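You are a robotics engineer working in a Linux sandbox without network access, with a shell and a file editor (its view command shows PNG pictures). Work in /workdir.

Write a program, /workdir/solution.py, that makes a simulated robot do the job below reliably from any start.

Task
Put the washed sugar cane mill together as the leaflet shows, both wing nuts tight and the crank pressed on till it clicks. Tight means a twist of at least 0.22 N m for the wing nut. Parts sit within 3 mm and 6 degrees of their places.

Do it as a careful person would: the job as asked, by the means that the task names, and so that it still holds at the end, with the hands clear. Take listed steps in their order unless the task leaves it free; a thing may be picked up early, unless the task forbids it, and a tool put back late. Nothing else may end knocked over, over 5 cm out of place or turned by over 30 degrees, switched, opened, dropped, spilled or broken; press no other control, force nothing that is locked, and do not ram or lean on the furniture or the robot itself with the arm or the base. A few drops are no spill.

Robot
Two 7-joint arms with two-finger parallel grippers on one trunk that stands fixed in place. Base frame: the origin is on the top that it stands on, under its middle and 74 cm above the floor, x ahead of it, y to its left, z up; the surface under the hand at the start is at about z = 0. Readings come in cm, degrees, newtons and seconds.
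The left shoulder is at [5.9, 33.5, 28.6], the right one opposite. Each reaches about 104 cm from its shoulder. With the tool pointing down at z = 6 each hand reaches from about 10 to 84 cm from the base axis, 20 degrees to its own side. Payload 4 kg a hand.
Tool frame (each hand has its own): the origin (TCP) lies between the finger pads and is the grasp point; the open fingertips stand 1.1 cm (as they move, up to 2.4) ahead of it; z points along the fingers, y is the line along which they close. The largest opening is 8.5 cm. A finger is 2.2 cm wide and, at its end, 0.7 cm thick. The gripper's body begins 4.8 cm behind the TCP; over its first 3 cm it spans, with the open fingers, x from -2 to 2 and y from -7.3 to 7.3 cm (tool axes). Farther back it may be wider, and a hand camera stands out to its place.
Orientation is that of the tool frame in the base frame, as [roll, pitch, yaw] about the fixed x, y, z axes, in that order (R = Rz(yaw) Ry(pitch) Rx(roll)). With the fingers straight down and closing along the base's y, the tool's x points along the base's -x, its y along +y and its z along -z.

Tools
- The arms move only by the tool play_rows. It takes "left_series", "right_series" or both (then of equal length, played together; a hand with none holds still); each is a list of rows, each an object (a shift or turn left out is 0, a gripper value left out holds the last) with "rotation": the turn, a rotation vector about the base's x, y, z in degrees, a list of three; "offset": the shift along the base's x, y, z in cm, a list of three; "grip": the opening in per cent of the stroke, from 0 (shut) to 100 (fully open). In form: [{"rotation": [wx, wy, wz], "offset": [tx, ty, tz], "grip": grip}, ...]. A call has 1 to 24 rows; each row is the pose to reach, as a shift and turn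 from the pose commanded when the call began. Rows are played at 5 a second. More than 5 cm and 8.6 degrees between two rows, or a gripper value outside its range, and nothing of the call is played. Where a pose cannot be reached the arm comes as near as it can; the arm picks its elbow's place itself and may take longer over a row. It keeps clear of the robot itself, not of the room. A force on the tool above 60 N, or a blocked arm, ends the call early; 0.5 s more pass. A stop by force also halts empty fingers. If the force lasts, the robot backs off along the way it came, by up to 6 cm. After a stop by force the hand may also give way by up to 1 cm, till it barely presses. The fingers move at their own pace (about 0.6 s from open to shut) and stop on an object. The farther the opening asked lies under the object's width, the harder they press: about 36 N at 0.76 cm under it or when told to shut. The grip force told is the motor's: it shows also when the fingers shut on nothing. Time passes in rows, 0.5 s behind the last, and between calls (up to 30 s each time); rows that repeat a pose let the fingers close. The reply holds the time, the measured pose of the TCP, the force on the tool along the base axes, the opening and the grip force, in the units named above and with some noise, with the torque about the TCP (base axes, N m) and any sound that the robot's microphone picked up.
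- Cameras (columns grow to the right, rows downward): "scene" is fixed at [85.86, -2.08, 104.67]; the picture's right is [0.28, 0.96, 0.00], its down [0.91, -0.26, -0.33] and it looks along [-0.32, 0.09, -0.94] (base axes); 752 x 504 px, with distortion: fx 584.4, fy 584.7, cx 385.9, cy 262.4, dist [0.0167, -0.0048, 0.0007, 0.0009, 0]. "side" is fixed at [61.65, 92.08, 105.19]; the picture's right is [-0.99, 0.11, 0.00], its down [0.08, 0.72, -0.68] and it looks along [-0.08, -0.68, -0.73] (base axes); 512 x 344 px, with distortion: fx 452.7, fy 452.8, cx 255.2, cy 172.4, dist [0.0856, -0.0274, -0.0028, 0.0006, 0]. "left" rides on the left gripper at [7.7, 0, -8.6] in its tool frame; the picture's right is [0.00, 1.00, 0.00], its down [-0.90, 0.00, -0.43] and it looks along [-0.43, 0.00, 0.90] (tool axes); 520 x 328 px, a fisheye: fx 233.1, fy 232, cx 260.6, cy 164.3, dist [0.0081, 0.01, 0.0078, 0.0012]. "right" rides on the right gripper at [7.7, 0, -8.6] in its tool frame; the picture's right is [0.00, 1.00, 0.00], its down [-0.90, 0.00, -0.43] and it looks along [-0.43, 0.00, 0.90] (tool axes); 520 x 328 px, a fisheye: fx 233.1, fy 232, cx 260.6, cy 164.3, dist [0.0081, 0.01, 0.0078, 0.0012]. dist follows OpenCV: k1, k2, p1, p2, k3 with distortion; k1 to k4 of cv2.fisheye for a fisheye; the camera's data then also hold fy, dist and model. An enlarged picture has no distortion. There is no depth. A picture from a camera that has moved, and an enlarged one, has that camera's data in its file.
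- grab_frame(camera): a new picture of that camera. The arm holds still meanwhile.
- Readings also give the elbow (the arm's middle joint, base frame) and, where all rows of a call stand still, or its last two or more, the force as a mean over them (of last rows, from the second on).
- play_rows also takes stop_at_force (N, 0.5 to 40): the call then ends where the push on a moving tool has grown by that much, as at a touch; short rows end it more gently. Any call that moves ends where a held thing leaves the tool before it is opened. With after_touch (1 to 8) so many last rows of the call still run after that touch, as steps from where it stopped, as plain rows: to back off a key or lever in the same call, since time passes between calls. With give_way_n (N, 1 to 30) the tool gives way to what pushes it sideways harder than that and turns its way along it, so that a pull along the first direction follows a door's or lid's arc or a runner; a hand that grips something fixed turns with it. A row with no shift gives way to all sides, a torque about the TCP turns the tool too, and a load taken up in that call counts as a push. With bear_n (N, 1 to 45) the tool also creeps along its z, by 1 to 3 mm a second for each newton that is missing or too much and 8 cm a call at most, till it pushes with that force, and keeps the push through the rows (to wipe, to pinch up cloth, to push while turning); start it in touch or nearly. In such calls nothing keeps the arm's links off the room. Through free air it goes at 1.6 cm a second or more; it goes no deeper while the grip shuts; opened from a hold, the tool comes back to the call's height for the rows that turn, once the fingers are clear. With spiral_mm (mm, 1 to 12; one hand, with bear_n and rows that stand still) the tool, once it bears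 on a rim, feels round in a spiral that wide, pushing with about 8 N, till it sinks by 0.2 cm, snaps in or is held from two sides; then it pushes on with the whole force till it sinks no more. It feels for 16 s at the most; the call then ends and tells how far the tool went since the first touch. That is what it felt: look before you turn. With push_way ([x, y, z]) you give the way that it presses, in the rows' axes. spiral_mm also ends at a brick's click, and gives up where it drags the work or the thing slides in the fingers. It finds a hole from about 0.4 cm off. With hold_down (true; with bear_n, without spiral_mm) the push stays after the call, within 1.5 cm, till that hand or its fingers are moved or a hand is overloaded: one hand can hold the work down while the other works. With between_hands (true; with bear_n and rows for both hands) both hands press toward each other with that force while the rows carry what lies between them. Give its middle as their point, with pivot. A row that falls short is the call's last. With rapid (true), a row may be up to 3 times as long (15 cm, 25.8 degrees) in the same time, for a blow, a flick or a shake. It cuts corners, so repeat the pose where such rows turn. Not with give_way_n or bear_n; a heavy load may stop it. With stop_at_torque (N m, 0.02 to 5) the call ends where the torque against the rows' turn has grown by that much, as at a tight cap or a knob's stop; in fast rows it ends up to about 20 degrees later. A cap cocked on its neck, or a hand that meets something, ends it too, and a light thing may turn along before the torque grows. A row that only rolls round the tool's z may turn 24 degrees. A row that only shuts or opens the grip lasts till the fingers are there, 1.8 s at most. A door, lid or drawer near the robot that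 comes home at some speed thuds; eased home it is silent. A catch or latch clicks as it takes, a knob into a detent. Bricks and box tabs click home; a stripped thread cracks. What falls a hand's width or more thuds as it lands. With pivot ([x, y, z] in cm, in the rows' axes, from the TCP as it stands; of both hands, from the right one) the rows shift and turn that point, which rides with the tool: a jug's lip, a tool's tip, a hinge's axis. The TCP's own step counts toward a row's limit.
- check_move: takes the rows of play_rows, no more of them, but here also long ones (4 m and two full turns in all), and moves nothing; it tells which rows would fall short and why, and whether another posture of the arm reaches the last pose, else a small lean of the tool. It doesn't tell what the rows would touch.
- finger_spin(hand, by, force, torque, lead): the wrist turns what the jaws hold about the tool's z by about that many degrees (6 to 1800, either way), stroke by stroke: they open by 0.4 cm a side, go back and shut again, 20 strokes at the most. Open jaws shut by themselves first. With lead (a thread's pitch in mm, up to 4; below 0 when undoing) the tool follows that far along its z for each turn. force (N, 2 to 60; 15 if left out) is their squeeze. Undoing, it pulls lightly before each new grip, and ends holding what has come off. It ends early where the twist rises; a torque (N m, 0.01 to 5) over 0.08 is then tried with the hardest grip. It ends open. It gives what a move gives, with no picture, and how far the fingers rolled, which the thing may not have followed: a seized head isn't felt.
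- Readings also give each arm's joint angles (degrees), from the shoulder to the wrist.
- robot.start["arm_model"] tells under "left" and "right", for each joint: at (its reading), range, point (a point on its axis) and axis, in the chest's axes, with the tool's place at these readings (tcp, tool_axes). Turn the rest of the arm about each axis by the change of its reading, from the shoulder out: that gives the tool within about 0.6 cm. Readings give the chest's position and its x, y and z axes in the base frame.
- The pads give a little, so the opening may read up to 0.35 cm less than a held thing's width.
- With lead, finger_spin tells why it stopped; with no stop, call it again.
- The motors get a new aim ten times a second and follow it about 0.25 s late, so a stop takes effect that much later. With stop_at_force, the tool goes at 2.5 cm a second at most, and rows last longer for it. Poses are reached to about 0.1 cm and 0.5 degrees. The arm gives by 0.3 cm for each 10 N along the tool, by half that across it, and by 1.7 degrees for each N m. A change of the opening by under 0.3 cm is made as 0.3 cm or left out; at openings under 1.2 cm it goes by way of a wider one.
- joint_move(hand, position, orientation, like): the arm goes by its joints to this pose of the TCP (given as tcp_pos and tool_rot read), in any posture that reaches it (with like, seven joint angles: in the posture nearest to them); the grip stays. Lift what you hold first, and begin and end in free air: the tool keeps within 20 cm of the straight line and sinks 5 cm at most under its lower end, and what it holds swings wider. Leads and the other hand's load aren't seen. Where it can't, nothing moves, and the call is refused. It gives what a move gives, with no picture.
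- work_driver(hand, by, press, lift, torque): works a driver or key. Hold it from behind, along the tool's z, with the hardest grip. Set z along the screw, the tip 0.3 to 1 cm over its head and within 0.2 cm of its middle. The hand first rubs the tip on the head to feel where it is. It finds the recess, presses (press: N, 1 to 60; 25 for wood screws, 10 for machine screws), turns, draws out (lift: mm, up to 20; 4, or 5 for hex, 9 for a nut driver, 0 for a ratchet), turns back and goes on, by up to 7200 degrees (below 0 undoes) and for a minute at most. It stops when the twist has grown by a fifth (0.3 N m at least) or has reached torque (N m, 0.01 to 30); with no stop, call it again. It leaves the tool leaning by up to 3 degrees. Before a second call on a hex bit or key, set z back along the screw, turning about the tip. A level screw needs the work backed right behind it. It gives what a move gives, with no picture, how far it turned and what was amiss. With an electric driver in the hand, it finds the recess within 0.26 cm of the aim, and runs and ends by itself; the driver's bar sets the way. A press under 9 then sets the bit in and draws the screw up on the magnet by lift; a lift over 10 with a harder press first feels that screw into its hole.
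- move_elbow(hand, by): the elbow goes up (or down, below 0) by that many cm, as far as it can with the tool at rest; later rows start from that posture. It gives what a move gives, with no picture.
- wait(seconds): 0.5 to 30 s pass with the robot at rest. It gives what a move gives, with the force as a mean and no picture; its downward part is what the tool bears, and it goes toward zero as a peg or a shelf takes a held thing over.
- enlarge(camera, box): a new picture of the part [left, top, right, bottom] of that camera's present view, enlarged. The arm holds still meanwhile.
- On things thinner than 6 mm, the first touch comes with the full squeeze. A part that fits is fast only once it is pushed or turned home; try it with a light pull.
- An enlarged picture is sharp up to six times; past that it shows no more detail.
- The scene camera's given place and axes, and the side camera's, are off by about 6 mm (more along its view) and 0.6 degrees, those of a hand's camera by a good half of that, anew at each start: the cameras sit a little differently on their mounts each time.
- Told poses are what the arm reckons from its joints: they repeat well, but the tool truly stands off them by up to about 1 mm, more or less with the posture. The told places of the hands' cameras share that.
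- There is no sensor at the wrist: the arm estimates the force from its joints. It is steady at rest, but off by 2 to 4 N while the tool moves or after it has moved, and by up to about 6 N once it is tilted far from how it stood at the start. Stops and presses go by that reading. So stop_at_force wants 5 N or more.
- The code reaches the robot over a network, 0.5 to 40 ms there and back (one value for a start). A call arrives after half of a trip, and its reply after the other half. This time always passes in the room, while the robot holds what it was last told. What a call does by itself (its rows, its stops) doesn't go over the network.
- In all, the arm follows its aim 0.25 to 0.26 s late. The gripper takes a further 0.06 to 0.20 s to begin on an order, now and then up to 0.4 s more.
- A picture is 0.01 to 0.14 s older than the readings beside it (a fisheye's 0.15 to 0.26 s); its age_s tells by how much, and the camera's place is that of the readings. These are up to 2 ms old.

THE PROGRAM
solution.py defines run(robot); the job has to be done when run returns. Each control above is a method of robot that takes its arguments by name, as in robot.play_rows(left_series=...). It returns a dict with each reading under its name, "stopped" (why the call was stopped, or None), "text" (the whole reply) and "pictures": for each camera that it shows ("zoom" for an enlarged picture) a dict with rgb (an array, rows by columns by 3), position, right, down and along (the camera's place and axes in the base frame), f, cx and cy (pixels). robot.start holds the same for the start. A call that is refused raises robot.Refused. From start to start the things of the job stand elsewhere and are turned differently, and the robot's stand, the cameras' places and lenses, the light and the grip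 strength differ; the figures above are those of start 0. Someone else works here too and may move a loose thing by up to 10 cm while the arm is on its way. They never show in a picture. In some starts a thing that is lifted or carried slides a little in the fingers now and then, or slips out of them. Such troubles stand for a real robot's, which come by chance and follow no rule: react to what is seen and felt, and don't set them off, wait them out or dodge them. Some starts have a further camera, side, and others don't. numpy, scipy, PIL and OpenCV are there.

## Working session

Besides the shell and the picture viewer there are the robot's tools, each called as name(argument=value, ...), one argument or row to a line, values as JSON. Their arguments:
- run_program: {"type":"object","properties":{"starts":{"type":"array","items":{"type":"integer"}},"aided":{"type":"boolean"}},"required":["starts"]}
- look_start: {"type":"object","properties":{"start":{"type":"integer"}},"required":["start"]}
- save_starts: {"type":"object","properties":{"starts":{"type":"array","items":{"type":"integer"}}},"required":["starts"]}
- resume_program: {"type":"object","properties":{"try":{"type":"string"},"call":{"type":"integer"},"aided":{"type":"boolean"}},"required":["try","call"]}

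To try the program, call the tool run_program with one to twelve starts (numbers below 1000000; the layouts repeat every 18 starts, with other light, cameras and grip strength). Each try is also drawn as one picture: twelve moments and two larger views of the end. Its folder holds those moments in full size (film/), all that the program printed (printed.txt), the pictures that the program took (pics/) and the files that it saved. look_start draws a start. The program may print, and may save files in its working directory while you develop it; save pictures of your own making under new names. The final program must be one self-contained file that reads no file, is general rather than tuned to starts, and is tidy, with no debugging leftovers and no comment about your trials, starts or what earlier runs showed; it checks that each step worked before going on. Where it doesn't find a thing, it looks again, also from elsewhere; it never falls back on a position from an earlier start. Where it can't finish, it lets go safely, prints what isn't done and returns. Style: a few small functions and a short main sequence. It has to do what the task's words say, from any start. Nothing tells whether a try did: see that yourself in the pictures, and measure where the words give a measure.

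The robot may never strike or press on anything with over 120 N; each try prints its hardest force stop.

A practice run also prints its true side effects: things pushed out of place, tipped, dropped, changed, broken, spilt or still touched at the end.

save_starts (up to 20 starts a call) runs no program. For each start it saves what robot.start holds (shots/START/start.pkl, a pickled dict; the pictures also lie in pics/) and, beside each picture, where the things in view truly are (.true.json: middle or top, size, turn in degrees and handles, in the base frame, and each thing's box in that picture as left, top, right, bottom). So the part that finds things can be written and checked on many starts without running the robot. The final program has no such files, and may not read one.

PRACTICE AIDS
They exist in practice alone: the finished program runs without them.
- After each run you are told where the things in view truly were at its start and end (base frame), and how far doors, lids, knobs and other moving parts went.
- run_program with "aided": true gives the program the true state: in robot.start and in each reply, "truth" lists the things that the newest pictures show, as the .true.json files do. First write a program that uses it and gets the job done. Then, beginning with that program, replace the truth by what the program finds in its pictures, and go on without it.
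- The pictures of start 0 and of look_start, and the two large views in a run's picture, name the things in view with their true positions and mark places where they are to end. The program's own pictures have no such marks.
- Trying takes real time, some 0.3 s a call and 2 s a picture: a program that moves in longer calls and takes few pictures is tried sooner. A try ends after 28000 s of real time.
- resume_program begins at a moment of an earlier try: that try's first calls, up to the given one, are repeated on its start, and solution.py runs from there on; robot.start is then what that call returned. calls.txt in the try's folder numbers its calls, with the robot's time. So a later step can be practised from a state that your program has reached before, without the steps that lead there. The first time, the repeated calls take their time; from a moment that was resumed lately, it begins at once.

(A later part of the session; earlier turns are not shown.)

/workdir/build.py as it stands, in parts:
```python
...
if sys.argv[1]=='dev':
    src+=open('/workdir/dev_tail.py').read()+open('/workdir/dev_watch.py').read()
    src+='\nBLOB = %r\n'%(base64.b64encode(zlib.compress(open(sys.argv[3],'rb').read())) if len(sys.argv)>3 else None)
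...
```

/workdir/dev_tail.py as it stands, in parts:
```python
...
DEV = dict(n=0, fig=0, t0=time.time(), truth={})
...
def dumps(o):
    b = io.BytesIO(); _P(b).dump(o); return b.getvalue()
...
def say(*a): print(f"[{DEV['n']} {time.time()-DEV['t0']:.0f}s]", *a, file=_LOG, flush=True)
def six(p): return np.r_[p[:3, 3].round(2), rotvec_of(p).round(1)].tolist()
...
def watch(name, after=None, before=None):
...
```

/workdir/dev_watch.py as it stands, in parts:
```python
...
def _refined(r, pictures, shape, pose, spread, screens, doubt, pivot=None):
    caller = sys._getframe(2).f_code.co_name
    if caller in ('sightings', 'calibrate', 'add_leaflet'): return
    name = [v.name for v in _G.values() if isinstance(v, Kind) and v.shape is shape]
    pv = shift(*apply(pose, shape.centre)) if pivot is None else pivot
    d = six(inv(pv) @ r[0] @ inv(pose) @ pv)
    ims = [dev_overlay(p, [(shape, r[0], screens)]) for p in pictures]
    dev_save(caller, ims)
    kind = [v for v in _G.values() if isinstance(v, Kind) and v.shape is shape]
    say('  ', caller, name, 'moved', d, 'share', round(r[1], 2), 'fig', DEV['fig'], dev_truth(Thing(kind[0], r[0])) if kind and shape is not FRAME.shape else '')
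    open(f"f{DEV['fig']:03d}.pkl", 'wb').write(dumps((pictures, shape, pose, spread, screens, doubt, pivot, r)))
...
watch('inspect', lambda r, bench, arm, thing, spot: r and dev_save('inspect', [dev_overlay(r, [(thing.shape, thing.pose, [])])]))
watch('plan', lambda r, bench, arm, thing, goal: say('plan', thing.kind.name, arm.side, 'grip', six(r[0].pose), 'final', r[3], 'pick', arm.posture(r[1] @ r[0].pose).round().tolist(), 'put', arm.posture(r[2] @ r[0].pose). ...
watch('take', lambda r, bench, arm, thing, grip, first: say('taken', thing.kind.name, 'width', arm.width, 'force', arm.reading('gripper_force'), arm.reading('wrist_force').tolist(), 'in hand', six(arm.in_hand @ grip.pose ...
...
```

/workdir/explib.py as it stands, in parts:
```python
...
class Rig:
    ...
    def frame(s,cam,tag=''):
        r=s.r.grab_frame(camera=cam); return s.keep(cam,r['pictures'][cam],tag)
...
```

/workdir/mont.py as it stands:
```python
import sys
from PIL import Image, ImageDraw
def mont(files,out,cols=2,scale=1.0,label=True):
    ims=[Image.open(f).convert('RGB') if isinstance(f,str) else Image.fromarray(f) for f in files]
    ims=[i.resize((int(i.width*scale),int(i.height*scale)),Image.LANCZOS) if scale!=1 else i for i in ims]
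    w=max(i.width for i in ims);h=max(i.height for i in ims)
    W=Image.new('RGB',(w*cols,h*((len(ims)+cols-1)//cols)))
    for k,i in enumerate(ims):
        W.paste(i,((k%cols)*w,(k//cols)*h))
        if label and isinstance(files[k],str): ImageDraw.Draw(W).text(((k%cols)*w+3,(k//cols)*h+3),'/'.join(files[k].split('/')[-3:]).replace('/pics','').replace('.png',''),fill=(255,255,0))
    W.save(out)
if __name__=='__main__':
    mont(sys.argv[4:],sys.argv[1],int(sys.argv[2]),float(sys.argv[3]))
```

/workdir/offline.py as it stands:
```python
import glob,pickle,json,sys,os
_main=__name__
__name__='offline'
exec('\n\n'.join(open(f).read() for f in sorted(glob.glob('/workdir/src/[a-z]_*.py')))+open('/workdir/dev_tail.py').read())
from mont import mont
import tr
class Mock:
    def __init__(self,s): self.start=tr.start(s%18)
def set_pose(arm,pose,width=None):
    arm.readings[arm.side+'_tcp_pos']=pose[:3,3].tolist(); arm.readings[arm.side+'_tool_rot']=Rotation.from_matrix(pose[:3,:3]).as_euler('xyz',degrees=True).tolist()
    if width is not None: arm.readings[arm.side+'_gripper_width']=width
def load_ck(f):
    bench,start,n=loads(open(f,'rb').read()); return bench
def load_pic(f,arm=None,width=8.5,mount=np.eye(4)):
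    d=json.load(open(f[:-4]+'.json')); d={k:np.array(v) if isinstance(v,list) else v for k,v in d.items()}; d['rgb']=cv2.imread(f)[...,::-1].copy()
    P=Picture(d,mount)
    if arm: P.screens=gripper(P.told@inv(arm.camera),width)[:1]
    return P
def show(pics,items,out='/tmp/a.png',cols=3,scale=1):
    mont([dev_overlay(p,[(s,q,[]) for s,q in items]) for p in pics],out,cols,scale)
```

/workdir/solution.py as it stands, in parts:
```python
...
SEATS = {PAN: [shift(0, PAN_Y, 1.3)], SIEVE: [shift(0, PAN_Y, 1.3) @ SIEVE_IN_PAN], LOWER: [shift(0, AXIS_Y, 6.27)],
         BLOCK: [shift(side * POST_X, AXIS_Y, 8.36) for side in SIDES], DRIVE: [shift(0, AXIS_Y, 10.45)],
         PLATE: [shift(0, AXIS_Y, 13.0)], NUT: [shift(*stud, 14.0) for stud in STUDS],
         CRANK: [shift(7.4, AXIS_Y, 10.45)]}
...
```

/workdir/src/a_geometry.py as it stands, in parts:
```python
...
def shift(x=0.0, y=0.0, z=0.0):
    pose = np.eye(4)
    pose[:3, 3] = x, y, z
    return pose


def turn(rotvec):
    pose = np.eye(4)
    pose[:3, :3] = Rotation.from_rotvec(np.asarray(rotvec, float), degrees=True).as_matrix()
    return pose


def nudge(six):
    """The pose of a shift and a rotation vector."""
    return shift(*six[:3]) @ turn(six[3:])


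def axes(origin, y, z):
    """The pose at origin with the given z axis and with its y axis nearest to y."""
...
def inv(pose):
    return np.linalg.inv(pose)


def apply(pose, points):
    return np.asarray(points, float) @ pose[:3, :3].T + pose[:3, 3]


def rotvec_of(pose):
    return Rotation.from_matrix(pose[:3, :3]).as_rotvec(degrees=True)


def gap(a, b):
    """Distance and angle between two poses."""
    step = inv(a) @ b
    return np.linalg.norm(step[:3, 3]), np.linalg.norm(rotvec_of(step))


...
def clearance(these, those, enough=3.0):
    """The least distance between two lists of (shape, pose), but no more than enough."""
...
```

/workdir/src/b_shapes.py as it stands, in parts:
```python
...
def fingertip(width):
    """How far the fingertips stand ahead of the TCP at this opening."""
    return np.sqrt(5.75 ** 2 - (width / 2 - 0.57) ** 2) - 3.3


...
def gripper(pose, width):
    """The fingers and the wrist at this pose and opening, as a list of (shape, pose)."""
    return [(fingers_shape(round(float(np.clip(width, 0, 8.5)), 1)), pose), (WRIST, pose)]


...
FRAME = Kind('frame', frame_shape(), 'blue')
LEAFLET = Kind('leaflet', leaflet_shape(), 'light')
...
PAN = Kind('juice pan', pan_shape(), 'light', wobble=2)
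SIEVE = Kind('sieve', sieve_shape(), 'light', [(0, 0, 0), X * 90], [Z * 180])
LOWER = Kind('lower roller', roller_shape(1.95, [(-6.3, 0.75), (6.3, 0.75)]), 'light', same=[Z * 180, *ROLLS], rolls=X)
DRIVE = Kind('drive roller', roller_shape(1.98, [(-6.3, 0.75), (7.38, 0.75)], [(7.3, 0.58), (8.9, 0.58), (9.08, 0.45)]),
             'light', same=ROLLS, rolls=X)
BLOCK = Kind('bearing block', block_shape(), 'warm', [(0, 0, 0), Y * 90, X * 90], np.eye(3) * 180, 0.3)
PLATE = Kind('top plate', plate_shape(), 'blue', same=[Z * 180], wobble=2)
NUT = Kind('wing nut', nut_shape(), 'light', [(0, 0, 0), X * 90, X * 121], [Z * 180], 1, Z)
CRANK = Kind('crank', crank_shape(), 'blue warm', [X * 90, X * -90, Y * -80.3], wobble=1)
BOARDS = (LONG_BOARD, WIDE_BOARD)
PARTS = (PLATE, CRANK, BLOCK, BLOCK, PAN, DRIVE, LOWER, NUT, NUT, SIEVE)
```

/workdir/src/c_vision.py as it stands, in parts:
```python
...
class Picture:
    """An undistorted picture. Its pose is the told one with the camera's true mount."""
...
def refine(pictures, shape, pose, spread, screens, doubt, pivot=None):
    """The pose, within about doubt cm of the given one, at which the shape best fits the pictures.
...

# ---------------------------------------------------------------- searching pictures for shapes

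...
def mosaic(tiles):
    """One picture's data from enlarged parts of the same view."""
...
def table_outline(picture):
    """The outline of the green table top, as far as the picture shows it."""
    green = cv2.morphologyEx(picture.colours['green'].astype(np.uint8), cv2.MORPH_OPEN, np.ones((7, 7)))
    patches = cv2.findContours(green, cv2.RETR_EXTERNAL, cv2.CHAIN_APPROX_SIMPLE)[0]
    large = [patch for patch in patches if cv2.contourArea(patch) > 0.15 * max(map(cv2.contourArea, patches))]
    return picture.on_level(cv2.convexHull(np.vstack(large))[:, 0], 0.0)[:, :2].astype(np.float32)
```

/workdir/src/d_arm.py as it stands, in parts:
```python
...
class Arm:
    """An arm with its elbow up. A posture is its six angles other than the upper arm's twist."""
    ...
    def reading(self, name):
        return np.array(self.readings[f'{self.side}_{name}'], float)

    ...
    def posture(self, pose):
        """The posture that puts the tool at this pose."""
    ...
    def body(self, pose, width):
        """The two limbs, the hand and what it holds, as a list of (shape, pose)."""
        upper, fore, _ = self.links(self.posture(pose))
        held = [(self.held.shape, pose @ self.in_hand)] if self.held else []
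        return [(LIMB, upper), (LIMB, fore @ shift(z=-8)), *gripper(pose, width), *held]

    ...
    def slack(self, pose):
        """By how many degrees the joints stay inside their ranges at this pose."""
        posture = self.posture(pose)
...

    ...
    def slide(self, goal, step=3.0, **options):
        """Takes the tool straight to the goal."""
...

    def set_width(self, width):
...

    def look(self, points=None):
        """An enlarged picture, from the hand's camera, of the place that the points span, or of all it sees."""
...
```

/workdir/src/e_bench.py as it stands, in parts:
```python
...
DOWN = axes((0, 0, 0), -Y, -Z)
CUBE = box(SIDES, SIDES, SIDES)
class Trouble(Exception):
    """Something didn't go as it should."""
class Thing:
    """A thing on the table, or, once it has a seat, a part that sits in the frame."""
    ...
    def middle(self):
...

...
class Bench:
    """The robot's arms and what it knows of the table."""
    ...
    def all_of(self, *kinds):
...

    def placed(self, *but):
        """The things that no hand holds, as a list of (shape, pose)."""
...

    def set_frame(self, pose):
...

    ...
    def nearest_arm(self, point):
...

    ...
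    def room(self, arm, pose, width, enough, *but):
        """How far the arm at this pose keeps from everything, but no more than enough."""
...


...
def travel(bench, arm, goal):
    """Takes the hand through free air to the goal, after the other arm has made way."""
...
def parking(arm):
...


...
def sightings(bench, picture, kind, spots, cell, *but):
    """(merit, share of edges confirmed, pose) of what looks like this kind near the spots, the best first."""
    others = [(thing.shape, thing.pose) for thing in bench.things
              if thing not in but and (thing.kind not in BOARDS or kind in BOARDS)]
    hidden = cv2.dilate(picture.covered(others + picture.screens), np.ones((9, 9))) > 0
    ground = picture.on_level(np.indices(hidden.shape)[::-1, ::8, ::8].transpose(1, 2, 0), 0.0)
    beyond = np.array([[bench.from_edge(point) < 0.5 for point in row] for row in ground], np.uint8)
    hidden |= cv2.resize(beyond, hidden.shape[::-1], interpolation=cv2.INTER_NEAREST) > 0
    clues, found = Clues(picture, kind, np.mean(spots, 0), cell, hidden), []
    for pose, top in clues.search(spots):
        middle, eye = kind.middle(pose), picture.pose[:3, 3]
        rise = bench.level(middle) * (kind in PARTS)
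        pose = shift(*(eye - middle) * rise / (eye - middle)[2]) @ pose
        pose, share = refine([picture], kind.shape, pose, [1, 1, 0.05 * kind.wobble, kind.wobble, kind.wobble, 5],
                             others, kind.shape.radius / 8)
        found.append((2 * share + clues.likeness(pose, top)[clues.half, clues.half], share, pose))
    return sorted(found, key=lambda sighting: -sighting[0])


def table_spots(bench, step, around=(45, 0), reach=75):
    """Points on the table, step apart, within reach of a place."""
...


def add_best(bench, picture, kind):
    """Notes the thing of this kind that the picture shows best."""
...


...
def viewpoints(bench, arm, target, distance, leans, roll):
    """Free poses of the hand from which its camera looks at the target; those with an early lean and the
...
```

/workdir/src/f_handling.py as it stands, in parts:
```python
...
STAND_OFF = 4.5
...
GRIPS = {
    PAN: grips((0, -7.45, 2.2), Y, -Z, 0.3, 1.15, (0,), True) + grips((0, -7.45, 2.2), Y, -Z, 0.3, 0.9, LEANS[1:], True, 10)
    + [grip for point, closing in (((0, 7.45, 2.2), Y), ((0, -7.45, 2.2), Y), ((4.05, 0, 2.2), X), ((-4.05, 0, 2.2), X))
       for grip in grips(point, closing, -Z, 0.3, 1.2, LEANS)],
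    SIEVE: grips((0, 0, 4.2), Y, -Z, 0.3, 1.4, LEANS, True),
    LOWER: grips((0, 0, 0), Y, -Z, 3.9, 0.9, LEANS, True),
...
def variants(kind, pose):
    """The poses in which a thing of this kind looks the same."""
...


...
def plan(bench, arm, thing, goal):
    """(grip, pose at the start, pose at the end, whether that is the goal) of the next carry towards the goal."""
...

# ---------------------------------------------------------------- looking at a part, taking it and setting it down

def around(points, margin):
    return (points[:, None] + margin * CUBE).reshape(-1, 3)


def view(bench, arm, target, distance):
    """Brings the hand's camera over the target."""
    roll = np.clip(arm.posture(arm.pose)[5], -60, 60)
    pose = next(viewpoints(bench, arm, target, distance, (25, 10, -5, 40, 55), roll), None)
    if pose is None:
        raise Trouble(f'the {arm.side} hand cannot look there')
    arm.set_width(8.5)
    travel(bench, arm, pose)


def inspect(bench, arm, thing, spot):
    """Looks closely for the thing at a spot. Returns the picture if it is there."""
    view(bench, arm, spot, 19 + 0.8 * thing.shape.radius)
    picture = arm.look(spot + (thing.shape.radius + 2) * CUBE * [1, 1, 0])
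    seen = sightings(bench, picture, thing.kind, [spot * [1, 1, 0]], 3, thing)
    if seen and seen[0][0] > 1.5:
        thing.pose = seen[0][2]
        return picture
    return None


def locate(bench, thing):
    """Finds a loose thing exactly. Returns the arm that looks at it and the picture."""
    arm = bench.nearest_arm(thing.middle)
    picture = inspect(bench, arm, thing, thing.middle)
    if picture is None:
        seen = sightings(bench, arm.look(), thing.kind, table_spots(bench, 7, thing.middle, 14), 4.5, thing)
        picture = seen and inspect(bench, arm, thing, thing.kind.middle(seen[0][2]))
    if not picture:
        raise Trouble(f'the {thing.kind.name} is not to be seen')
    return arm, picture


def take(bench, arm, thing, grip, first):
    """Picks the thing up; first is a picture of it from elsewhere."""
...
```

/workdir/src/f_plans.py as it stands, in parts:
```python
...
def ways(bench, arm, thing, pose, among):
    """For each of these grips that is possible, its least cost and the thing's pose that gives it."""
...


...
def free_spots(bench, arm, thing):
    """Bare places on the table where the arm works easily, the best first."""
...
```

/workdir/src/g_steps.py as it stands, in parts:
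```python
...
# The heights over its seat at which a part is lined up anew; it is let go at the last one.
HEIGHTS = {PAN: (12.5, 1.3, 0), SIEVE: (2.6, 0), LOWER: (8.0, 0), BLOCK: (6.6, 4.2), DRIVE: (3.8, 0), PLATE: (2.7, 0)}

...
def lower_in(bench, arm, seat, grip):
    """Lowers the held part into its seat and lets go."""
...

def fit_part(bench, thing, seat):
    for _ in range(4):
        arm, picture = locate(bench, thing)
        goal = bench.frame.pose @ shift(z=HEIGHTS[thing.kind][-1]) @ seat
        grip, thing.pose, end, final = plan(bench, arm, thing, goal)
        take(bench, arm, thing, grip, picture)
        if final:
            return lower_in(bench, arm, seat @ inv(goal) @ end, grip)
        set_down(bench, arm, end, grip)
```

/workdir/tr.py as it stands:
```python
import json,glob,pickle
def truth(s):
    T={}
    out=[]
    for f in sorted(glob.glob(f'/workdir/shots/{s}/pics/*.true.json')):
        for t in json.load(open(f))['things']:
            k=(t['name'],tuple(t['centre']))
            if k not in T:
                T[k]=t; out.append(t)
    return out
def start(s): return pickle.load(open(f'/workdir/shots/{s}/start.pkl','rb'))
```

```bash
cd /workdir && mv src/g_steps.py src/h_steps.py; mv src/f_handling.py src/g_handling.py; mkdir -p old; python3 - <<'EOF'
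s=open('/workdir/src/g_handling.py').read()
open('/workdir/src/g_handling.py','w').write('''# ---------------------------------------------------------------- looking at a part, taking it and setting it down

def around(points, margin):
    return (points[:, None] + margin * CUBE).reshape(-1, 3)


def view(bench, arm, target, distance):
    """Brings the hand's camera over the target."""
    roll = np.clip(arm.posture(arm.pose)[5], -60, 60)
    pose = next(viewpoints(bench, arm, target, distance, (25, 10, -5, 40, 55), roll), None)
    if pose is None:
        raise Trouble(f'the {arm.side} hand cannot look there')
    arm.set_width(8.5)
    travel(bench, arm, pose)


def inspect(bench, arm, thing, spot):
    """Looks closely for the thing at a spot. Returns the picture if it is there."""
    view(bench, arm, spot, 19 + 0.8 * thing.shape.radius)
    picture = arm.look(spot + (thing.shape.radius + 2) * CUBE * [1, 1, 0])
    seen = sightings(bench, picture, thing.kind, [spot * [1, 1, 0]], 3, thing)
    if seen and seen[0][0] > 1.5:
        thing.pose = seen[0][2]
        return picture
    return None


def locate(bench, thing):
    """Finds a loose thing exactly. Returns a close picture of it."""
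    arm = bench.nearest_arm(thing.middle)
    picture = inspect(bench, arm, thing, thing.middle)
    if picture is None:
        seen = sightings(bench, arm.look(), thing.kind, table_spots(bench, 7, thing.middle, 14), 4.5, thing)
        picture = seen and inspect(bench, arm, thing, thing.kind.middle(seen[0][2]))
    if not picture:
        raise Trouble(f'the {thing.kind.name} is not to be seen')
    return picture


def take(bench, arm, thing, carry, first):
    """Picks the thing up; first is a picture of it from elsewhere."""
    grip = carry.grip
    arm.set_width(grip.opening)
    travel(bench, arm, carry.start @ grip.pose @ shift(z=-STAND_OFF))
    pictures = [first, arm.look(around(thing.corners, 0.7))]
    thing.pose, share = at_rest(pictures, thing.kind, thing.pose, bench.placed(thing), 0.6)
    if share < 0.25:
        raise Trouble(f'the {thing.kind.name} has moved')
    tool = min(thing.kind.variants(thing.pose), key=lambda variant: gap(variant, carry.start)[1]) @ grip.pose
    arm.slide(tool @ shift(z=-STAND_OFF))
    arm.slide(tool, stop_at_force=7)
    if gap(arm.pose, tool)[0] > 0.35:
        arm.slide(tool @ shift(z=-STAND_OFF))
        raise Trouble(f'something is in the way of the hand at the {thing.kind.name}')
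    arm.set_width(0)
    if not -0.45 < arm.width - grip.width < 0.25:
        arm.set_width(grip.opening)
        arm.slide(tool @ shift(z=-STAND_OFF))
        raise Trouble(f'the {thing.kind.name} is not between the fingers')
    arm.held, arm.in_hand = thing, inv(grip.pose)
    thing.pose = arm.pose @ arm.in_hand
    if grip.final:
        see_held(bench, arm, arm.look(around(thing.corners, 0.5)), 0.1, 0.02)
    arm.slide(shift(z=3) @ arm.pose, 1.0)


def see_held(bench, arm, picture, across=0.02, down=0.2):
    """Corrects where the held thing sits between the pads. It is expected to have slid by so many cm across and down,
    and by much more only if the picture leaves no doubt."""
    thing, tool = arm.held, arm.pose
    pads = axes(apply(tool, (0, 0, fingertip(arm.width) - 0.7)), tool[:3, 1], Z - tool[:3, 1] * tool[2, 1])
    near, far = (refine([picture], thing.shape, tool @ arm.in_hand, spread, bench.placed(), doubt, pads)
                 for spread, doubt in (([across, 0.03, down, 0.2, 0.2, 0.2], 0.6), ([0.3, 0.03, 0.6, 0.2, 8, 0.2], 1.2)))
    thing.pose, share = far if far[1] > near[1] + 0.12 else near
    arm.in_hand = inv(tool) @ thing.pose
    return share


def bring(arm, pose):
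    """The pose of the tool that puts the held thing at this pose."""
    return pose @ inv(arm.in_hand)


def let_go(arm, opening):
    """Opens the fingers and draws them back."""
    arm.held.pose, arm.held = arm.pose @ arm.in_hand, None
    arm.set_width(opening)
    arm.slide(arm.pose @ shift(z=-STAND_OFF), 1.5)


def set_down(bench, arm, carry):
    """Stands the held thing on the table."""
    travel(bench, arm, bring(arm, shift(z=2.0) @ carry.end))
    if not arm.slide(bring(arm, shift(z=0.4) @ carry.end), 0.4, stop_at_force=6):
        arm.slide(bring(arm, shift(z=-0.1) @ carry.end), 0.1, stop_at_force=6)
    let_go(arm, carry.grip.opening)
''')
def sub(f,a,b):
    s=open(f).read(); assert a in s,(f,a); open(f,'w').write(s.replace(a,b))
sub('src/c_vision.py','''# ---------------------------------------------------------------- searching''','''def at_rest(pictures, kind, pose, screens, doubt):
    """Like refine, for a thing that rests on the table or on a board."""
    roll, way = kind.wobble, X
    if kind.rolls is not None and abs(pose[2, :3] @ kind.rolls) < 0.7:
        roll, way = 12, pose[:3, :3] @ kind.rolls
    spread = [doubt, doubt, 0.02 + 0.05 * kind.wobble, roll, kind.wobble, 5]
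    return refine(pictures, kind.shape, pose, spread, screens, doubt, axes(kind.middle(pose), np.cross(Z, way), Z))


# ---------------------------------------------------------------- searching''')
sub('src/e_bench.py','''        pose, share = refine([picture], kind.shape, pose, [1, 1, 0.05 * kind.wobble, kind.wobble, kind.wobble, 5],
                             others, kind.shape.radius / 8)''','''        pose, share = at_rest([picture], kind, pose, others, 0.2 + kind.shape.radius / 8)''')
s=open('src/h_steps.py').read()
s=s[:s.index('def fit_part')]+'''def fit_part(bench, thing, seat):
    for _ in range(4):
        picture = locate(bench, thing)
        goal = bench.frame.pose @ shift(z=HEIGHTS[thing.kind][-1]) @ seat
        arm, carry, final = plan(bench, thing, goal)
        take(bench, arm, thing, carry, picture)
        if final:
            return lower_in(bench, arm, seat @ inv(goal) @ carry.end, carry.grip)
        set_down(bench, arm, carry)
'''
s=s.replace("PLATE: (2.7, 0)}","PLATE: (2.7, 0),\n           NUT: (1.7, 0), CRANK: (0,)}")
open('src/h_steps.py','w').write(s)
sub('dev_watch.py',"    if caller in ('sightings', 'calibrate', 'add_leaflet'): return","    if caller == 'at_rest': caller = sys._getframe(3).f_code.co_name\n    if caller == '<genexpr>': caller = 'held'\n    if caller in ('sightings', 'calibrate', 'add_leaflet'): return")
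s=open('dev_watch.py').read()
s=s[:s.index("watch('plan'")]+'''watch('plan', lambda r, bench, thing, goal: say('plan', thing.kind.name, r[0].side, 'grip', GRIPS[thing.kind].index(r[1].grip), 'final', r[2], 'pick', r[0].posture(r[1].start @ r[1].grip.pose).round().tolist(), 'put', r[0].posture(r[1].end @ r[1].grip.pose).round().tolist(), six(r[1].end)[:3]))
watch('take', lambda r, bench, arm, thing, carry, first: say('taken', thing.kind.name, 'width', arm.width, 'force', arm.reading('gripper_force'), arm.reading('wrist_force').tolist(), 'in hand', six(arm.in_hand @ carry.grip.pose)))
watch('let_go', before=lambda arm, o: say('let go at', six(inv(DEV['bench'].frame.pose) @ arm.pose @ arm.in_hand), 'z', round((arm.pose @ arm.in_hand)[2, 3], 2), 'force', arm.reading('wrist_force').tolist()))
'''
open('dev_watch.py','w').write(s)
EOF
cat > mkbench.py <<'EOF'
exec(open('/workdir/offline.py').read())
import time
NAMES={'frame':'blue mill frame','leaflet':'cane mill leaflet','wide board':'wide dark parts board','long board':'long dark parts board','juice pan':'juice pan','sieve':'sieve plate','lower roller':'grooved lower roller','drive roller':'fluted drive roller','bearing block':'brass bearing block','top plate':'blue top plate','wing nut':'wing nut','crank':'mill crank'}
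os.makedirs('benches',exist_ok=True)
for s in map(int,sys.argv[1:]):
    t0=time.time()
    L=pickle.load(open(glob.glob(f'runs/00[89]_start{s}/log.pkl')[0],'rb')); T=tr.truth(s%18)
    b=Bench(Mock(s)); b.robot=None
    for a in b.arms: a.robot=None; set_pose(a,parking(a))
    P=Picture(mosaic(L[1:10]),np.eye(4),b.fixtures); b.table=table_outline(P)
    add_best(b,P,FRAME); b.frame=b.things[0]
    def snap(th):
        c=[t for t in T if t['name']==NAMES[th.kind.name]]
        return min(c,key=lambda t:np.linalg.norm(th.middle-t['centre'])) if c else None
    t=snap(b.frame); P.mount=inv(P.told)@shift(*(t['centre']-b.frame.middle)*[1,1,0])@P.told
    b.frame.pose=shift(*t['centre'][:2])@turn(Z*t['yaw'])
    t=[t for t in T if 'leaflet' in t['name']]
    if t: b.things.append(Thing(LEAFLET,shift(*t[0]['centre'][:2])@turn(Z*t[0]['yaw'])))
    out=[]
    for kind in (*BOARDS,*PARTS):
        seen=sightings(b,P,kind,table_spots(b,16),10)
        th=Thing(kind,seen[0][2] if seen else np.eye(4)); t=snap(th); e=np.linalg.norm(th.middle-t['centre']) if t else -1
        out.append(f"{'BAD ' if e>1.5 else ''}{kind.name.split()[-1]} {seen[0][0] if seen else 0:.1f}/{e:.1f}")
        if e>1.5: th.pose=shift(*t['centre'][:2],t['foot_top_z'][0])@turn(Z*t['yaw'])@kind.rests[int(t['tilt']>45)]
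        elif t: th.pose=shift(*(t['centre']-th.middle)*[1,1,0])@th.pose
        b.things.append(th)
    print(s,', '.join(out),f'{time.time()-t0:.0f}s',flush=True)
    open(f'benches/{s%18}.pkl','wb').write(dumps((b,None,0)))
EOF
(python3 mkbench.py 18 19 20 21 22 23 24 25 26 > /tmp/o1.txt 2>&1 &  python3 mkbench.py 27 28 29 30 31 32 33 34 35 > /tmp/o2.txt 2>&1; wait); cat /tmp/o1.txt /tmp/o2.txt
```

```text
Still running in the background as job /tmp/bash_jobs.1000/e6848f5575e8 (pid 3677).
```

```bash
cat /tmp/o1.txt /tmp/o2.txt; top -bn1 | head -12; env | grep -i -E 'thread|omp'
```

```text
18 board 2.2/1.0, board 2.1/0.5, plate 2.5/0.3, crank 3.1/0.5, block 2.9/0.1, block 2.5/0.3, pan 2.5/0.4, roller 2.0/0.5, roller 2.0/0.4, nut 2.4/0.6, nut 2.2/0.6, sieve 2.5/0.3 128s
19 board 2.8/0.1, board 2.2/0.5, plate 3.2/0.3, crank 3.2/0.1, block 3.0/0.2, block 2.6/0.2, pan 2.4/0.3, roller 1.9/0.2, roller 2.2/0.1, nut 2.5/0.1, nut 2.5/0.1, sieve 2.7/0.2 53s
20 board 2.7/0.5, board 2.0/0.6, plate 3.2/0.2, crank 3.2/0.2, block 2.8/0.1, block 2.7/0.2, pan 2.7/0.7, roller 2.5/0.2, roller 2.2/0.3, nut 2.8/0.4, nut 2.8/0.4, sieve 2.5/0.2 45s
21 board 2.8/0.2, board 2.3/0.6, plate 2.4/0.4, crank 3.1/0.1, block 2.8/0.1, block 2.7/0.2, pan 2.3/0.8, roller 2.6/0.3, roller 1.8/0.2, nut 2.8/0.2, nut 2.6/0.2, sieve 2.2/0.2 68s
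22 board 2.4/0.9, board 1.9/0.8, plate 3.1/0.6, crank 3.2/0.3, block 2.9/0.5, block 2.8/1.0, pan 2.1/0.8, roller 2.0/0.7, roller 1.9/0.4, nut 2.9/0.5, nut 2.8/0.6, sieve 2.4/0.5 94s
23 board 2.3/0.1, board 2.7/0.5, plate 3.0/0.1, crank 3.1/0.3, block 1.2/0.5, block 1.7/0.4, pan 2.5/0.5, roller 2.3/0.4, roller 2.1/0.3, nut 3.0/0.5, nut 2.8/0.7, sieve 2.5/0.2 91s
24 board 2.5/0.1, board 2.4/0.5, plate 2.8/0.4, crank 3.2/0.2, block 2.7/0.1, block 2.5/0.1, pan 2.3/0.1, roller 2.5/0.2, roller 2.0/0.1, nut 2.7/0.3, nut 2.5/0.2, sieve 2.4/0.0 47s
25 board 2.6/0.0, board 2.4/0.7, plate 3.2/0.3, crank 3.2/0.1, block 3.1/0.2, block 3.0/0.2, pan 2.2/0.7, roller 2.3/0.2, roller 2.1/0.1, nut 2.8/0.0, nut 2.6/0.1, sieve 2.5/0.1 44s
27 board 2.6/0.5, board 2.0/0.5, plate 3.2/0.2, crank 3.1/0.2, block 3.0/0.1, block 2.9/0.1, pan 2.5/0.2, roller 2.3/0.2, roller 2.1/0.3, nut 2.8/0.3, nut 2.7/0.2, sieve 2.5/0.2 92s
28 board 2.4/0.5, board 2.0/0.5, plate 3.1/0.4, crank 3.2/0.4, block 2.8/0.1, block 2.4/0.2, pan 2.7/0.3, roller 2.5/0.3, roller 1.7/0.3, nut 3.0/0.4, nut 2.8/0.6, sieve 2.4/0.3 79s
29 board 2.8/0.1, board 2.4/0.6, plate 2.7/0.2, crank 3.3/0.2, block 2.6/0.1, block 2.4/0.3, pan 2.5/1.2, roller 2.7/0.2, roller 1.9/0.3, nut 3.1/0.2, nut 1.6/0.6, sieve 2.5/0.1 59s
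30 board 2.3/0.6, board 2.5/0.5, plate 2.7/0.3, crank 2.7/0.1, block 2.9/0.1, block 2.8/0.1, pan 2.4/0.6, roller 2.3/0.1, roller 1.9/0.3, nut 2.8/0.2, nut 2.7/0.2, sieve 2.4/0.1 83s
31 board 2.2/0.3, board 2.1/0.6, plate 3.0/0.7, crank 3.2/0.2, block 3.0/0.4, block 2.9/0.3, pan 2.6/0.5, roller 2.5/0.2, roller 1.9/0.2, nut 3.0/0.3, nut 2.8/0.4, sieve 2.4/0.3 104s
Traceback (most recent call last):
  File "/workdir/mkbench.py", line 24, in <module>
    if e>1.5: th.pose=shift(*t['centre'][:2],t['foot_top_z'][0])@turn(Z*t['yaw'])@kind.rests[int(t['tilt']>45)]
                                                                                  ~~~~~~~~~~^^^^^^^^^^^^^^^^^^^
IndexError: list index out of range
top - 16:18:36 up  1:50,  0 users,  load average: 1.75, 2.32, 1.46
Tasks: 84 total, 2 running, 82 sleep, 0 d-sleep, 0 stopped, 0 zombie
%Cpu(s): 76.2 us,  4.8 sy,  0.0 ni,  4.8 id,  0.0 wa,  0.0 hi,  0.0 si, 14.3 st 
MiB Mem :   3984.7 total,   3086.5 free,    649.0 used,    470.4 buff/cache     
MiB Swap:      0.0 total,      0.0 free,      0.0 used.   3335.8 avail Mem 

  PID USER      PR  NI    VIRT    RES    SHR S  %CPU  %MEM     TIME+ COMMAND
 3685 agent     20   0  852204 390688  53148 R 148.8   9.6   8:53.34 python3.13
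    1 root      10 -10   65888  13500   9968 S   0.0   0.3   0:19.95 process_a+
    2 root      20   0       0      0      0 S   0.0   0.0   0:00.00 kthreadd
    3 root      20   0       0      0      0 S   0.0   0.0   0:00.00 pool_work+
    4 root       0 -20       0      0      0 I   0.0   0.0   0:00.00 kworker/R+
```

```bash
cd /workdir && sed -i 's/kind.rests\[int(t\[.tilt.\]>45)\]/(turn(Z*-90) if kind.rolls is X else np.eye(4))@kind.rests[min(len(kind.rests)-1,int(t["tilt"]>45))]/' mkbench.py && sed -i '1s/^/import os; os.environ["OPENBLAS_NUM_THREADS"]="1"; os.environ["OMP_NUM_THREADS"]="1"\n/' offline.py && sleep 30; tail -1 /tmp/o1.txt; (python3 mkbench.py 32 33 > /tmp/o1.txt 2>&1 &  python3 mkbench.py 34 35 > /tmp/o2.txt 2>&1; wait); cat /tmp/o1.txt /tmp/o2.txt; ls benches
```

```text
25 board 2.6/0.0, board 2.4/0.7, plate 3.2/0.3, crank 3.2/0.1, block 3.1/0.2, block 3.0/0.2, pan 2.2/0.7, roller 2.3/0.2, roller 2.1/0.1, nut 2.8/0.0, nut 2.6/0.1, sieve 2.5/0.1 44s
32 board 2.3/0.1, board 2.3/0.5, plate 2.9/0.5, crank 3.2/0.2, block 2.8/0.1, block 2.7/0.2, pan 2.2/0.7, BAD roller 2.1/2.5, roller 2.0/0.3, nut 2.8/0.5, nut 2.6/0.4, BAD sieve 1.7/72.9 92s
33 board 2.2/0.6, board 2.0/-1.0, plate 3.3/0.1, crank 3.1/0.2, block 2.8/0.1, block 2.7/0.2, pan 2.6/0.7, roller 2.0/0.4, roller 2.2/0.2, nut 2.7/0.3, nut 2.6/0.2, sieve 2.6/0.1 78s
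26 board 2.5/0.3, board 2.5/0.5, plate 3.1/0.2, crank 3.3/0.2, block 2.8/0.2, block 2.8/0.3, pan 2.4/1.0, roller 2.4/0.3, roller 2.1/0.3, nut 3.1/0.4, nut 2.9/0.3, sieve 2.3/0.2 86s
34 board 2.5/0.1, board 2.4/0.6, plate 3.2/0.2, crank 3.2/0.3, block 2.8/0.2, block 2.8/0.3, pan 2.6/0.4, roller 2.6/0.3, roller 2.2/0.3, nut 2.9/0.3, nut 2.7/1.2, sieve 2.5/0.3 80s
35 board 2.7/0.1, board 2.5/0.5, plate 3.0/0.4, crank 3.3/0.1, block 3.1/0.2, block 2.9/0.3, pan 2.3/0.9, roller 2.4/0.1, roller 2.2/0.2, nut 2.8/0.2, nut 2.8/0.1, sieve 2.4/0.1 91s
0.pkl
1.pkl
10.pkl
11.pkl
12.pkl
13.pkl
14.pkl
15.pkl
16.pkl
17.pkl
2.pkl
3.pkl
4.pkl
5.pkl
6.pkl
7.pkl
8.pkl
9.pkl
```

```bash
cd /workdir && cat > t_plan.py <<'EOF'
exec(open('/workdir/offline.py').read())
import time
class Sim:
    Refused=RuntimeError
    def __init__(self,b): self.b=b; self.rows=0; self.worst=(99,'')
    def play_rows(self,rapid=False,**k):
        for arm in self.b.arms:
            rows=k.get(arm.side+'_series')
            if not rows: continue
            st=arm.pose; prev=st
            for r in rows:
                p=turn(r.get('rotation',[0,0,0]))@st; p[:3,3]=st[:3,3]+r.get('offset',[0,0,0])
                d,a=gap(prev,p); assert d<=(15 if rapid else 5) and (a<=(25.8 if rapid else 8.6) or d<0.01 and a<=24),(d,a); prev=p; self.rows+=1
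                s=arm.slack(p)
                if s<self.worst[0]: self.worst=(round(s),arm.side,arm.posture(p).round().tolist())
            w=rows[-1].get('grip'); w=None if w is None else (w*0.085 or DEV['w'])
            set_pose(arm,p,w)
        return {'stopped':None}
Arm.look=lambda self,points=None: 'pic'
refine=lambda pictures,shape,pose,*a: (pose,0.8)
sightings=lambda bench,picture,kind,spots,cell,thing: [(3,0.8,thing.pose)]
_plan=plan
def plan(bench,thing,goal):
    t0=time.time(); arm,c,final=_plan(bench,thing,goal); DEV['w']=c.grip.width
    DEV['out'].append(f"{arm.side[0]}{GRIPS[thing.kind].index(c.grip)}"+('' if final else f"@{c.end[0,3]:.0f},{c.end[1,3]:.0f}")+f"({c.cost:.0f}"+(f" {time.time()-t0:.0f}s)" if time.time()-t0>3 else ')'))
    return arm,c,final
KINDS=[globals()[k] for k in sys.argv[1].split(',')] if sys.argv[1]!='all' else [PAN,SIEVE,LOWER,BLOCK,DRIVE,PLATE,NUT,CRANK]
for s in map(int,sys.argv[2:]):
    b=load_ck(f'benches/{s}.pkl'); b.robot=sim=Sim(b); DEV['out']=[]
    for a in b.arms: a.robot=sim
    for kind in (PAN,SIEVE,LOWER,BLOCK,DRIVE,PLATE,NUT,CRANK):
        for thing,seat in zip(b.all_of(kind),SEATS[kind]):
            if kind in KINDS:
                DEV['out'].append('| '+kind.name.split()[-1])
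                try:
                    for _ in range(4):
                        pic=locate(b,thing)
                        goal=b.frame.pose@shift(z=HEIGHTS[kind][-1])@seat
                        arm,carry,final=plan(b,thing,goal); take(b,arm,thing,carry,pic)
                        if final: break
                        set_down(b,arm,carry)
                    if kind is CRANK: travel(b,arm,bring(arm,carry.end@shift(x=3))); let_go(arm,4)
                    else: lower_in(b,arm,seat@inv(goal)@carry.end,carry.grip)
                except Trouble as e:
                    DEV['out'].append(f'!!! {e} @{thing.middle.round()}')
                    for a in b.arms: a.held=None; set_pose(a,parking(a))
            thing.seat=seat; b.set_frame(b.frame.pose)
    print(s,f'yaw {rotvec_of(b.frame.pose)[2]:.0f}',' '.join(DEV['out']),'rows',sim.rows,'slack',sim.worst,flush=True)
EOF
(timeout 550 python3 t_plan.py all 4 0 1 2 3 5 6 7 8 > /tmp/o1.txt 2>&1 &  timeout 550 python3 t_plan.py all 9 10 11 12 13 14 15 16 17 > /tmp/o2.txt 2>&1; wait); cat /tmp/o1.txt /tmp/o2.txt
```

```text
4 yaw 102 | pan r0(62) | sieve r0(28) | roller l1(41) | block r0(71) | block r0(72) | roller l1(32) | plate r1(48) | nut !!! no hand has a grip for the wing nut @[55. 32.  2.] | nut l4@51,48(265) l0(113) | crank l20@24,46(212) l1(126) rows 872 slack (1, 'left', [47.0, 70.0, 51.0, -41.0, 111.0, 141.0])
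0 yaw 117 | pan r1(58) | sieve r0(27) | roller l1(77) | block r0(74) | block r0(91) !!! the right arm has no free way @[ 75. -17.   2.] | roller l1(49) | plate r0(36) | nut l4@48,15(305) l0(114) | nut r6@47,16(535) l4@48,15(268) l0(114) | crank r20@55,-48(200) !!! the right arm has no free way @[35. 20.  2.] rows 974 slack (3, 'left', [-60.0, 30.0, 137.0, 34.0, 20.0, 128.0])
1 yaw 69 | pan r1(60) | sieve r0(26) | roller l0(44) | block r0(79) | block r0(77) | roller l1(34) | plate r0(40) | nut !!! no hand has a grip for the wing nut @[64. 39.  1.] | nut l0(117) | crank l20@24,46(187) l1(104) rows 826 slack (8, 'left', [29.0, 0.0, 132.0, -2.0, 52.0, -15.0])
2 yaw 128 | pan r0(58) | sieve r1(28) | roller l1(80) | block r0(75) | block r0(75) !!! the right arm has no free way @[ 71. -22.   2.] | roller l5(76) | plate r0(32) | nut l9@47,14(517) l4@48,15(270) l0(113) | nut !!! the left hand cannot look there @[24. 38.  1.] | crank r22@55,-48(212 7s) !!! the right arm has no free way @[35. 23.  2.] rows 850 slack (4, 'left', [-12.0, 35.0, 136.0, -43.0, 31.0, -105.0])
3 yaw 164 | pan r6(115) | sieve r0(41) | roller l2(83) | block r0(74) !!! the right arm has no free way @[ 72. -18.   2.] | block r0(73) | roller l1(48) | plate r0(29) | nut !!! the left hand cannot look there @[23. 27.  2.] | nut !!! the left hand cannot look there @[23. 32.  2.] | crank l28@46,9(562) l21@41,13(256 4s) l5(151) rows 746 slack (2, 'right', [-7.0, 56.0, 24.0, 2.0, 87.0, -9.0])
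5 yaw 99 | pan r0(70) | sieve r0(27) | roller l0(45) | block l20@21,30(531 7s) !!! the left hand cannot look there @[21. 30.  1.] | block r0(75) | roller l1(33) | plate r0(30) | nut !!! no hand has a grip for the wing nut @[58. 38.  2.] | nut l2@47,56(428) l4@48,57(264) l0(112) | crank l20@50,61(204) l1(120) rows 1037 slack (-1, 'left', [39.0, 58.0, 37.0, -11.0, 113.0, -23.0])
6 yaw 127 | pan r0(59) | sieve r0(28) | roller l2(78) | block r0(75) | block r0(86) !!! the right arm has no free way @[ 74. -16.   2.] | roller l1(52) | plate r0(31) | nut !!! the left hand cannot look there @[22. 37.  1.] | nut !!! the left hand cannot look there @[23. 25.  2.] | crank l28@-11,10(740) !!! the left arm has no free way @[34. 19.  2.] rows 561 slack (5, 'left', [-78.0, 31.0, 135.0, 27.0, 23.0, -54.0])
7 yaw 73 | pan r1(61) | sieve r0(26) | roller l0(44) | block r0(76) | block r0(74) | roller l1(34) | plate r0(41) | nut l6@50,47(520) l4@51,48(264) l0(114) | nut l4@51,48(295) l0(115) | crank l20@53,52(183) l1(93) rows 1073 slack (1, 'left', [47.0, 70.0, 51.0, -41.0, 111.0, 141.0])
8 yaw 97 | pan r1(68) | sieve r0(26) | roller l0(45) | block r1(93) | block r0(82) | roller l1(40) | plate r0(39) | nut l4@45,63(291) l0(111) | nut l9@44,64(478) l4@45,63(266) l0(112) | crank l20@13,58(224) l5(133) rows 1082 slack (4, 'left', [13.0, 43.0, 111.0, 66.0, 18.0, 75.0])
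9 yaw 140 | pan r1(63) !!! the right arm has no free way @[ 73. -34.   2.] | sieve r0(27) | roller l1(73) | block r0(73) | block r4@51,-42(142) r1(73) | roller l1(45) | plate r0(30) | nut !!! the left hand cannot look there @[24. 27.  2.] | nut l4@48,15(280) l0(113) | crank r22@55,-48(217 4s) !!! the right arm has no free way @[34. 24.  2.] rows 730 slack (4, 'left', [-54.0, 30.0, 136.0, 30.0, 22.0, -55.0])
10 yaw 126 | pan r1(66) !!! the right arm has no free way @[ 80. -25.   2.] | sieve r0(28) | roller l1(77) | block r15@54,-42(296 6s) r0(71) | block r0(71) | roller l1(50) | plate r0(29) | nut l9@51,14(503) l4@51,15(269) l0(110) | nut !!! the left hand cannot look there @[21. 36.  1.] | crank r21@4,19(197 8s) !!! the right arm has no free way @[35. 20.  2.] rows 860 slack (6, 'left', [-18.0, 35.0, 134.0, -46.0, 31.0, 71.0])
11 yaw 125 | pan r33@48,-57(85) r0(56) | sieve r1(27) | roller l1(76) | block r0(73) | block r0(72) | roller l5(76) | plate r0(32) | nut l4@51,15(275) l0(110) | nut !!! the left hand cannot look there @[22. 38.  1.] | crank r22@52,-57(227 5s) !!! the right arm has no free way @[37. 23.  2.] rows 914 slack (6, 'left', [-2.0, 13.0, 134.0, -8.0, 42.0, 154.0])
12 yaw 153 | pan r1(72) !!! the right arm has no free way @[ 80. -29.   1.] | sieve r0(26) | roller l2(83) | block r0(73) | block r0(84) !!! the right arm has no free way @[ 73. -17.   2.] | roller l5(77) | plate r0(28) | nut l4@51,15(267) l0(110) | nut !!! the left hand cannot look there @[24. 32.  2.] | crank r22@52,-57(226 8s) !!! the right arm has no free way @[33. 22.  2.] rows 649 slack (7, 'left', [-45.0, 31.0, 133.0, -0.0, 28.0, -0.0])
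13 yaw 110 | pan r0(71) !!! the right arm has no free way @[ 79. -22.   2.] | sieve r0(27) | roller l1(64 3s) | block r0(74) | block r0(75) | roller l5(77) | plate r0(33) | nut !!! the left hand cannot look there @[24. 27.  2.] | nut !!! the left hand cannot look there @[21. 36.  1.] | crank r22@55,-48(220 17s) !!! the right arm has no free way @[37. 21.  2.] rows 583 slack (3, 'left', [-25.0, 30.0, 137.0, -30.0, 22.0, 58.0])
14 yaw 112 | pan r1(73) | sieve r0(27) | roller l1(41 3s) | block r0(75) | block r0(76) | roller l1(35) | plate r5(73) | nut !!! no hand has a grip for the wing nut @[54. 44.  1.] | nut l0(117) | crank l24@46,58(314) l8(183) rows 829 slack (3, 'left', [20.0, 53.0, 49.0, 3.0, 109.0, -13.0])
15 yaw 152 | pan r5(111) | sieve r0(28) | roller l5(80) | block r0(76) | block r0(75) | roller l5(75) | plate r0(29) | nut !!! the left hand cannot look there @[20. 40.  1.] | nut l4@51,15(275 4s) l0(110) | crank r22@50,-64(228 6s) !!! the right arm has no free way @[36. 22.  2.] rows 773 slack (6, 'left', [-27.0, 5.0, 134.0, 8.0, 33.0, -34.0])
16 yaw 109 | pan r1(60) | sieve r0(38) | roller l1(41) | block r0(79) | block r0(75) | roller l1(33) | plate r0(37) | nut l4@48,57(273) l0(111) | nut !!! no hand has a grip for the wing nut @[54. 49.  1.] | crank l20@19,52(223) l5(138) rows 934 slack (9, 'left', [47.0, 2.0, 131.0, -1.0, 52.0, -12.0])
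17 yaw 126 | pan r9(191) | sieve r0(28) | roller l2(78) | block r15@54,-45(196) r0(71) | block r0(74) | roller l1(49) | plate r0(31) | nut l4@48,15(290 3s) l1(113) | nut l4@48,15(281 3s) l0(114) | crank l28@-5,13(516 4s) !!! the left arm has no free way @[35. 23.  2.] rows 985 slack (4, 'right', [13.0, 62.0, 26.0, -17.0, 79.0, 49.0])
```

```bash
cd /workdir && cat > /tmp/t4.py <<'EOF'
exec(open('/workdir/offline.py').read())
import time
def prep(s,upto):
    b=load_ck(f'benches/{s}.pkl')
    for kind in (PAN,SIEVE,LOWER,BLOCK,DRIVE,PLATE,NUT,CRANK):
        if kind is upto: break
        for thing,seat in zip(b.all_of(kind),SEATS[kind]): thing.seat=seat
    b.set_frame(b.frame.pose); return b
b=prep(13,NUT); arm=b.left; target=b.all_of(NUT)[0].middle; distance=20.6
for lean in (25,10):
  for yaw in range(0,360,45):
    tool = turn(Z * yaw) @ DOWN @ turn(Y * lean)
    pose = shift(*target - apply(tool @ arm.camera, [0, -0.15 * distance, distance])) @ tool
    print(lean,yaw,arm.posture(pose).round(),round(clearance(arm.body(pose, 8.5), b.placed(), 3),1),round(clearance(gripper(pose, 8.5), b.fixtures, 3),1))
t0=time.time()
for i in range(20): b.room(arm,pose,8.5,2.1)
print('room ms',(time.time()-t0)*50)
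for s in (0,2,13,15):
    b=prep(s,CRANK); c=b.all_of(CRANK)[0]; G=GRIPS[CRANK]
    for arm in b.arms:
        print(s,arm.side,'takes',[G.index(g) for g in ways(b,arm,c,c.pose,G)],'fits',[G.index(g) for g in ways(b,arm,c,b.frame.pose@SEATS[CRANK][0],G[:10])],[p[:2].tolist() for p in free_spots(b,arm,c)])
for s in (4,1,5,14,16):
    b=prep(s,NUT)
    for n in b.all_of(NUT): print(s,six(n.pose),n.pose[2,:3].round(2),[GRIPS[NUT].index(g) for g in ways(b,b.left,n,n.pose,GRIPS[NUT])])
EOF
python3 /tmp/t4.py
```

```text
25 0 [-105.    5.  171.   68.   26. -172.] 3 -4.3
25 45 [ -78.   15.  149.   37.   36. -156.] 3 3
25 90 [ -54.   23.  130.   19.   49. -160.] 3 3
25 135 [ -32.   28.  119.    7.   57. -171.] 3 3
25 180 [ -9.  29. 118.  -4.  58. 174.] 3 3
25 225 [ 14.  25. 127. -16.  51. 162.] 3 3
25 270 [ 37.  17. 144. -32.  39. 156.] 3 3
25 315 [ 62.   7. 166. -60.  28. 165.] 3 -2.1
10 0 [-32.  -6. 158.  15.  21. -45.] 3 1.6
10 45 [ -46.    2.  150.   21.   30. -109.] 3 3
10 90 [ -39.   10.  140.   13.   37. -140.] 3 3
10 135 [ -26.   14.  134.    5.   42. -165.] 3 3
10 180 [-12.  14. 133.  -3.  42. 170.] 3 3
10 225 [  2.  11. 138. -11.  39. 146.] 3 3
10 270 [ 11.   5. 147. -19.  32. 117.] 3 3
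10 315 [  4.  -4. 156. -20.  23.  67.] 3 2.1
room ms 1.5625238418579102
0 left takes [] fits [] [[0.0, -21.0], [48.0, -45.0], [-6.0, 15.0], [39.0, -51.0]]
0 right takes [20, 21, 22, 23, 26, 27, 29] fits [0, 1, 4, 5, 8, 9] [[51.0, -48.0], [48.0, -57.0], [42.0, -51.0], [57.0, -54.0]]
2 left takes [28] fits [] [[-6.0, 15.0], [51.0, -48.0], [39.0, -54.0], [51.0, -39.0]]
2 right takes [22, 23, 26, 27, 28, 29] fits [0, 1, 2, 3, 4, 5, 8, 9] [[51.0, -48.0], [39.0, -54.0], [-6.0, 15.0], [51.0, -39.0]]
13 left takes [26, 27, 28] fits [4, 5, 8, 9] [[-9.0, -15.0], [-21.0, -3.0], [-3.0, 15.0], [51.0, -48.0]]
13 right takes [22, 23, 26, 27, 28, 29] fits [0, 1, 4, 5, 8, 9] [[51.0, -48.0], [57.0, -54.0], [0.0, 15.0], [42.0, -51.0]]
15 left takes [28] fits [] [[-3.0, -15.0], [15.0, -3.0], [-6.0, 15.0], [57.0, -54.0]]
15 right takes [22, 23, 26, 27, 28, 29] fits [0, 1, 2, 3, 4, 5, 6, 8, 9] [[48.0, -60.0], [57.0, -54.0], [-3.0, 15.0], [42.0, -66.0]]
4 [56.41, 31.54, 1.56, 70.2, -67.5, -68.1] [-0.  1.  0.] []
4 [56.4, 40.3, 0.76, 26.3, 112.4, 112.2] [-0.  1. -0.] [2, 3, 4, 5, 6, 7, 8, 9]
1 [64.34, 38.11, 1.29, 45.5, -136.7, -78.8] [-0.04  0.86 -0.51] []
1 [57.4, 34.2, 0.8, -0.0, 0.4, -94.4] [-0. -0.  1.] [0, 1]
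5 [59.6, 37.8, 1.56, 65.7, -76.0, -78.7] [-0.04  1.    0.  ] []
5 [56.31, 50.11, 0.76, 68.2, -71.6, -74.0] [-0.03  1.    0.01] [2, 3, 6, 7, 9]
14 [53.28, 44.49, 0.76, 83.2, 35.2, 7.2] [-0.32  0.95 -0.  ] []
14 [52.2, 38.8, 0.8, 0.2, -0.0, -87.1] [-0.  0.  1.] [0, 1]
16 [54.76, 43.18, 1.55, 43.8, -115.1, -124.4] [-0.3   0.95  0.01] [2, 3, 4, 5, 6, 7, 8, 9]
16 [53.29, 48.35, 0.76, 48.6, 94.5, 94.4] [-0.  1.  0.] []
```

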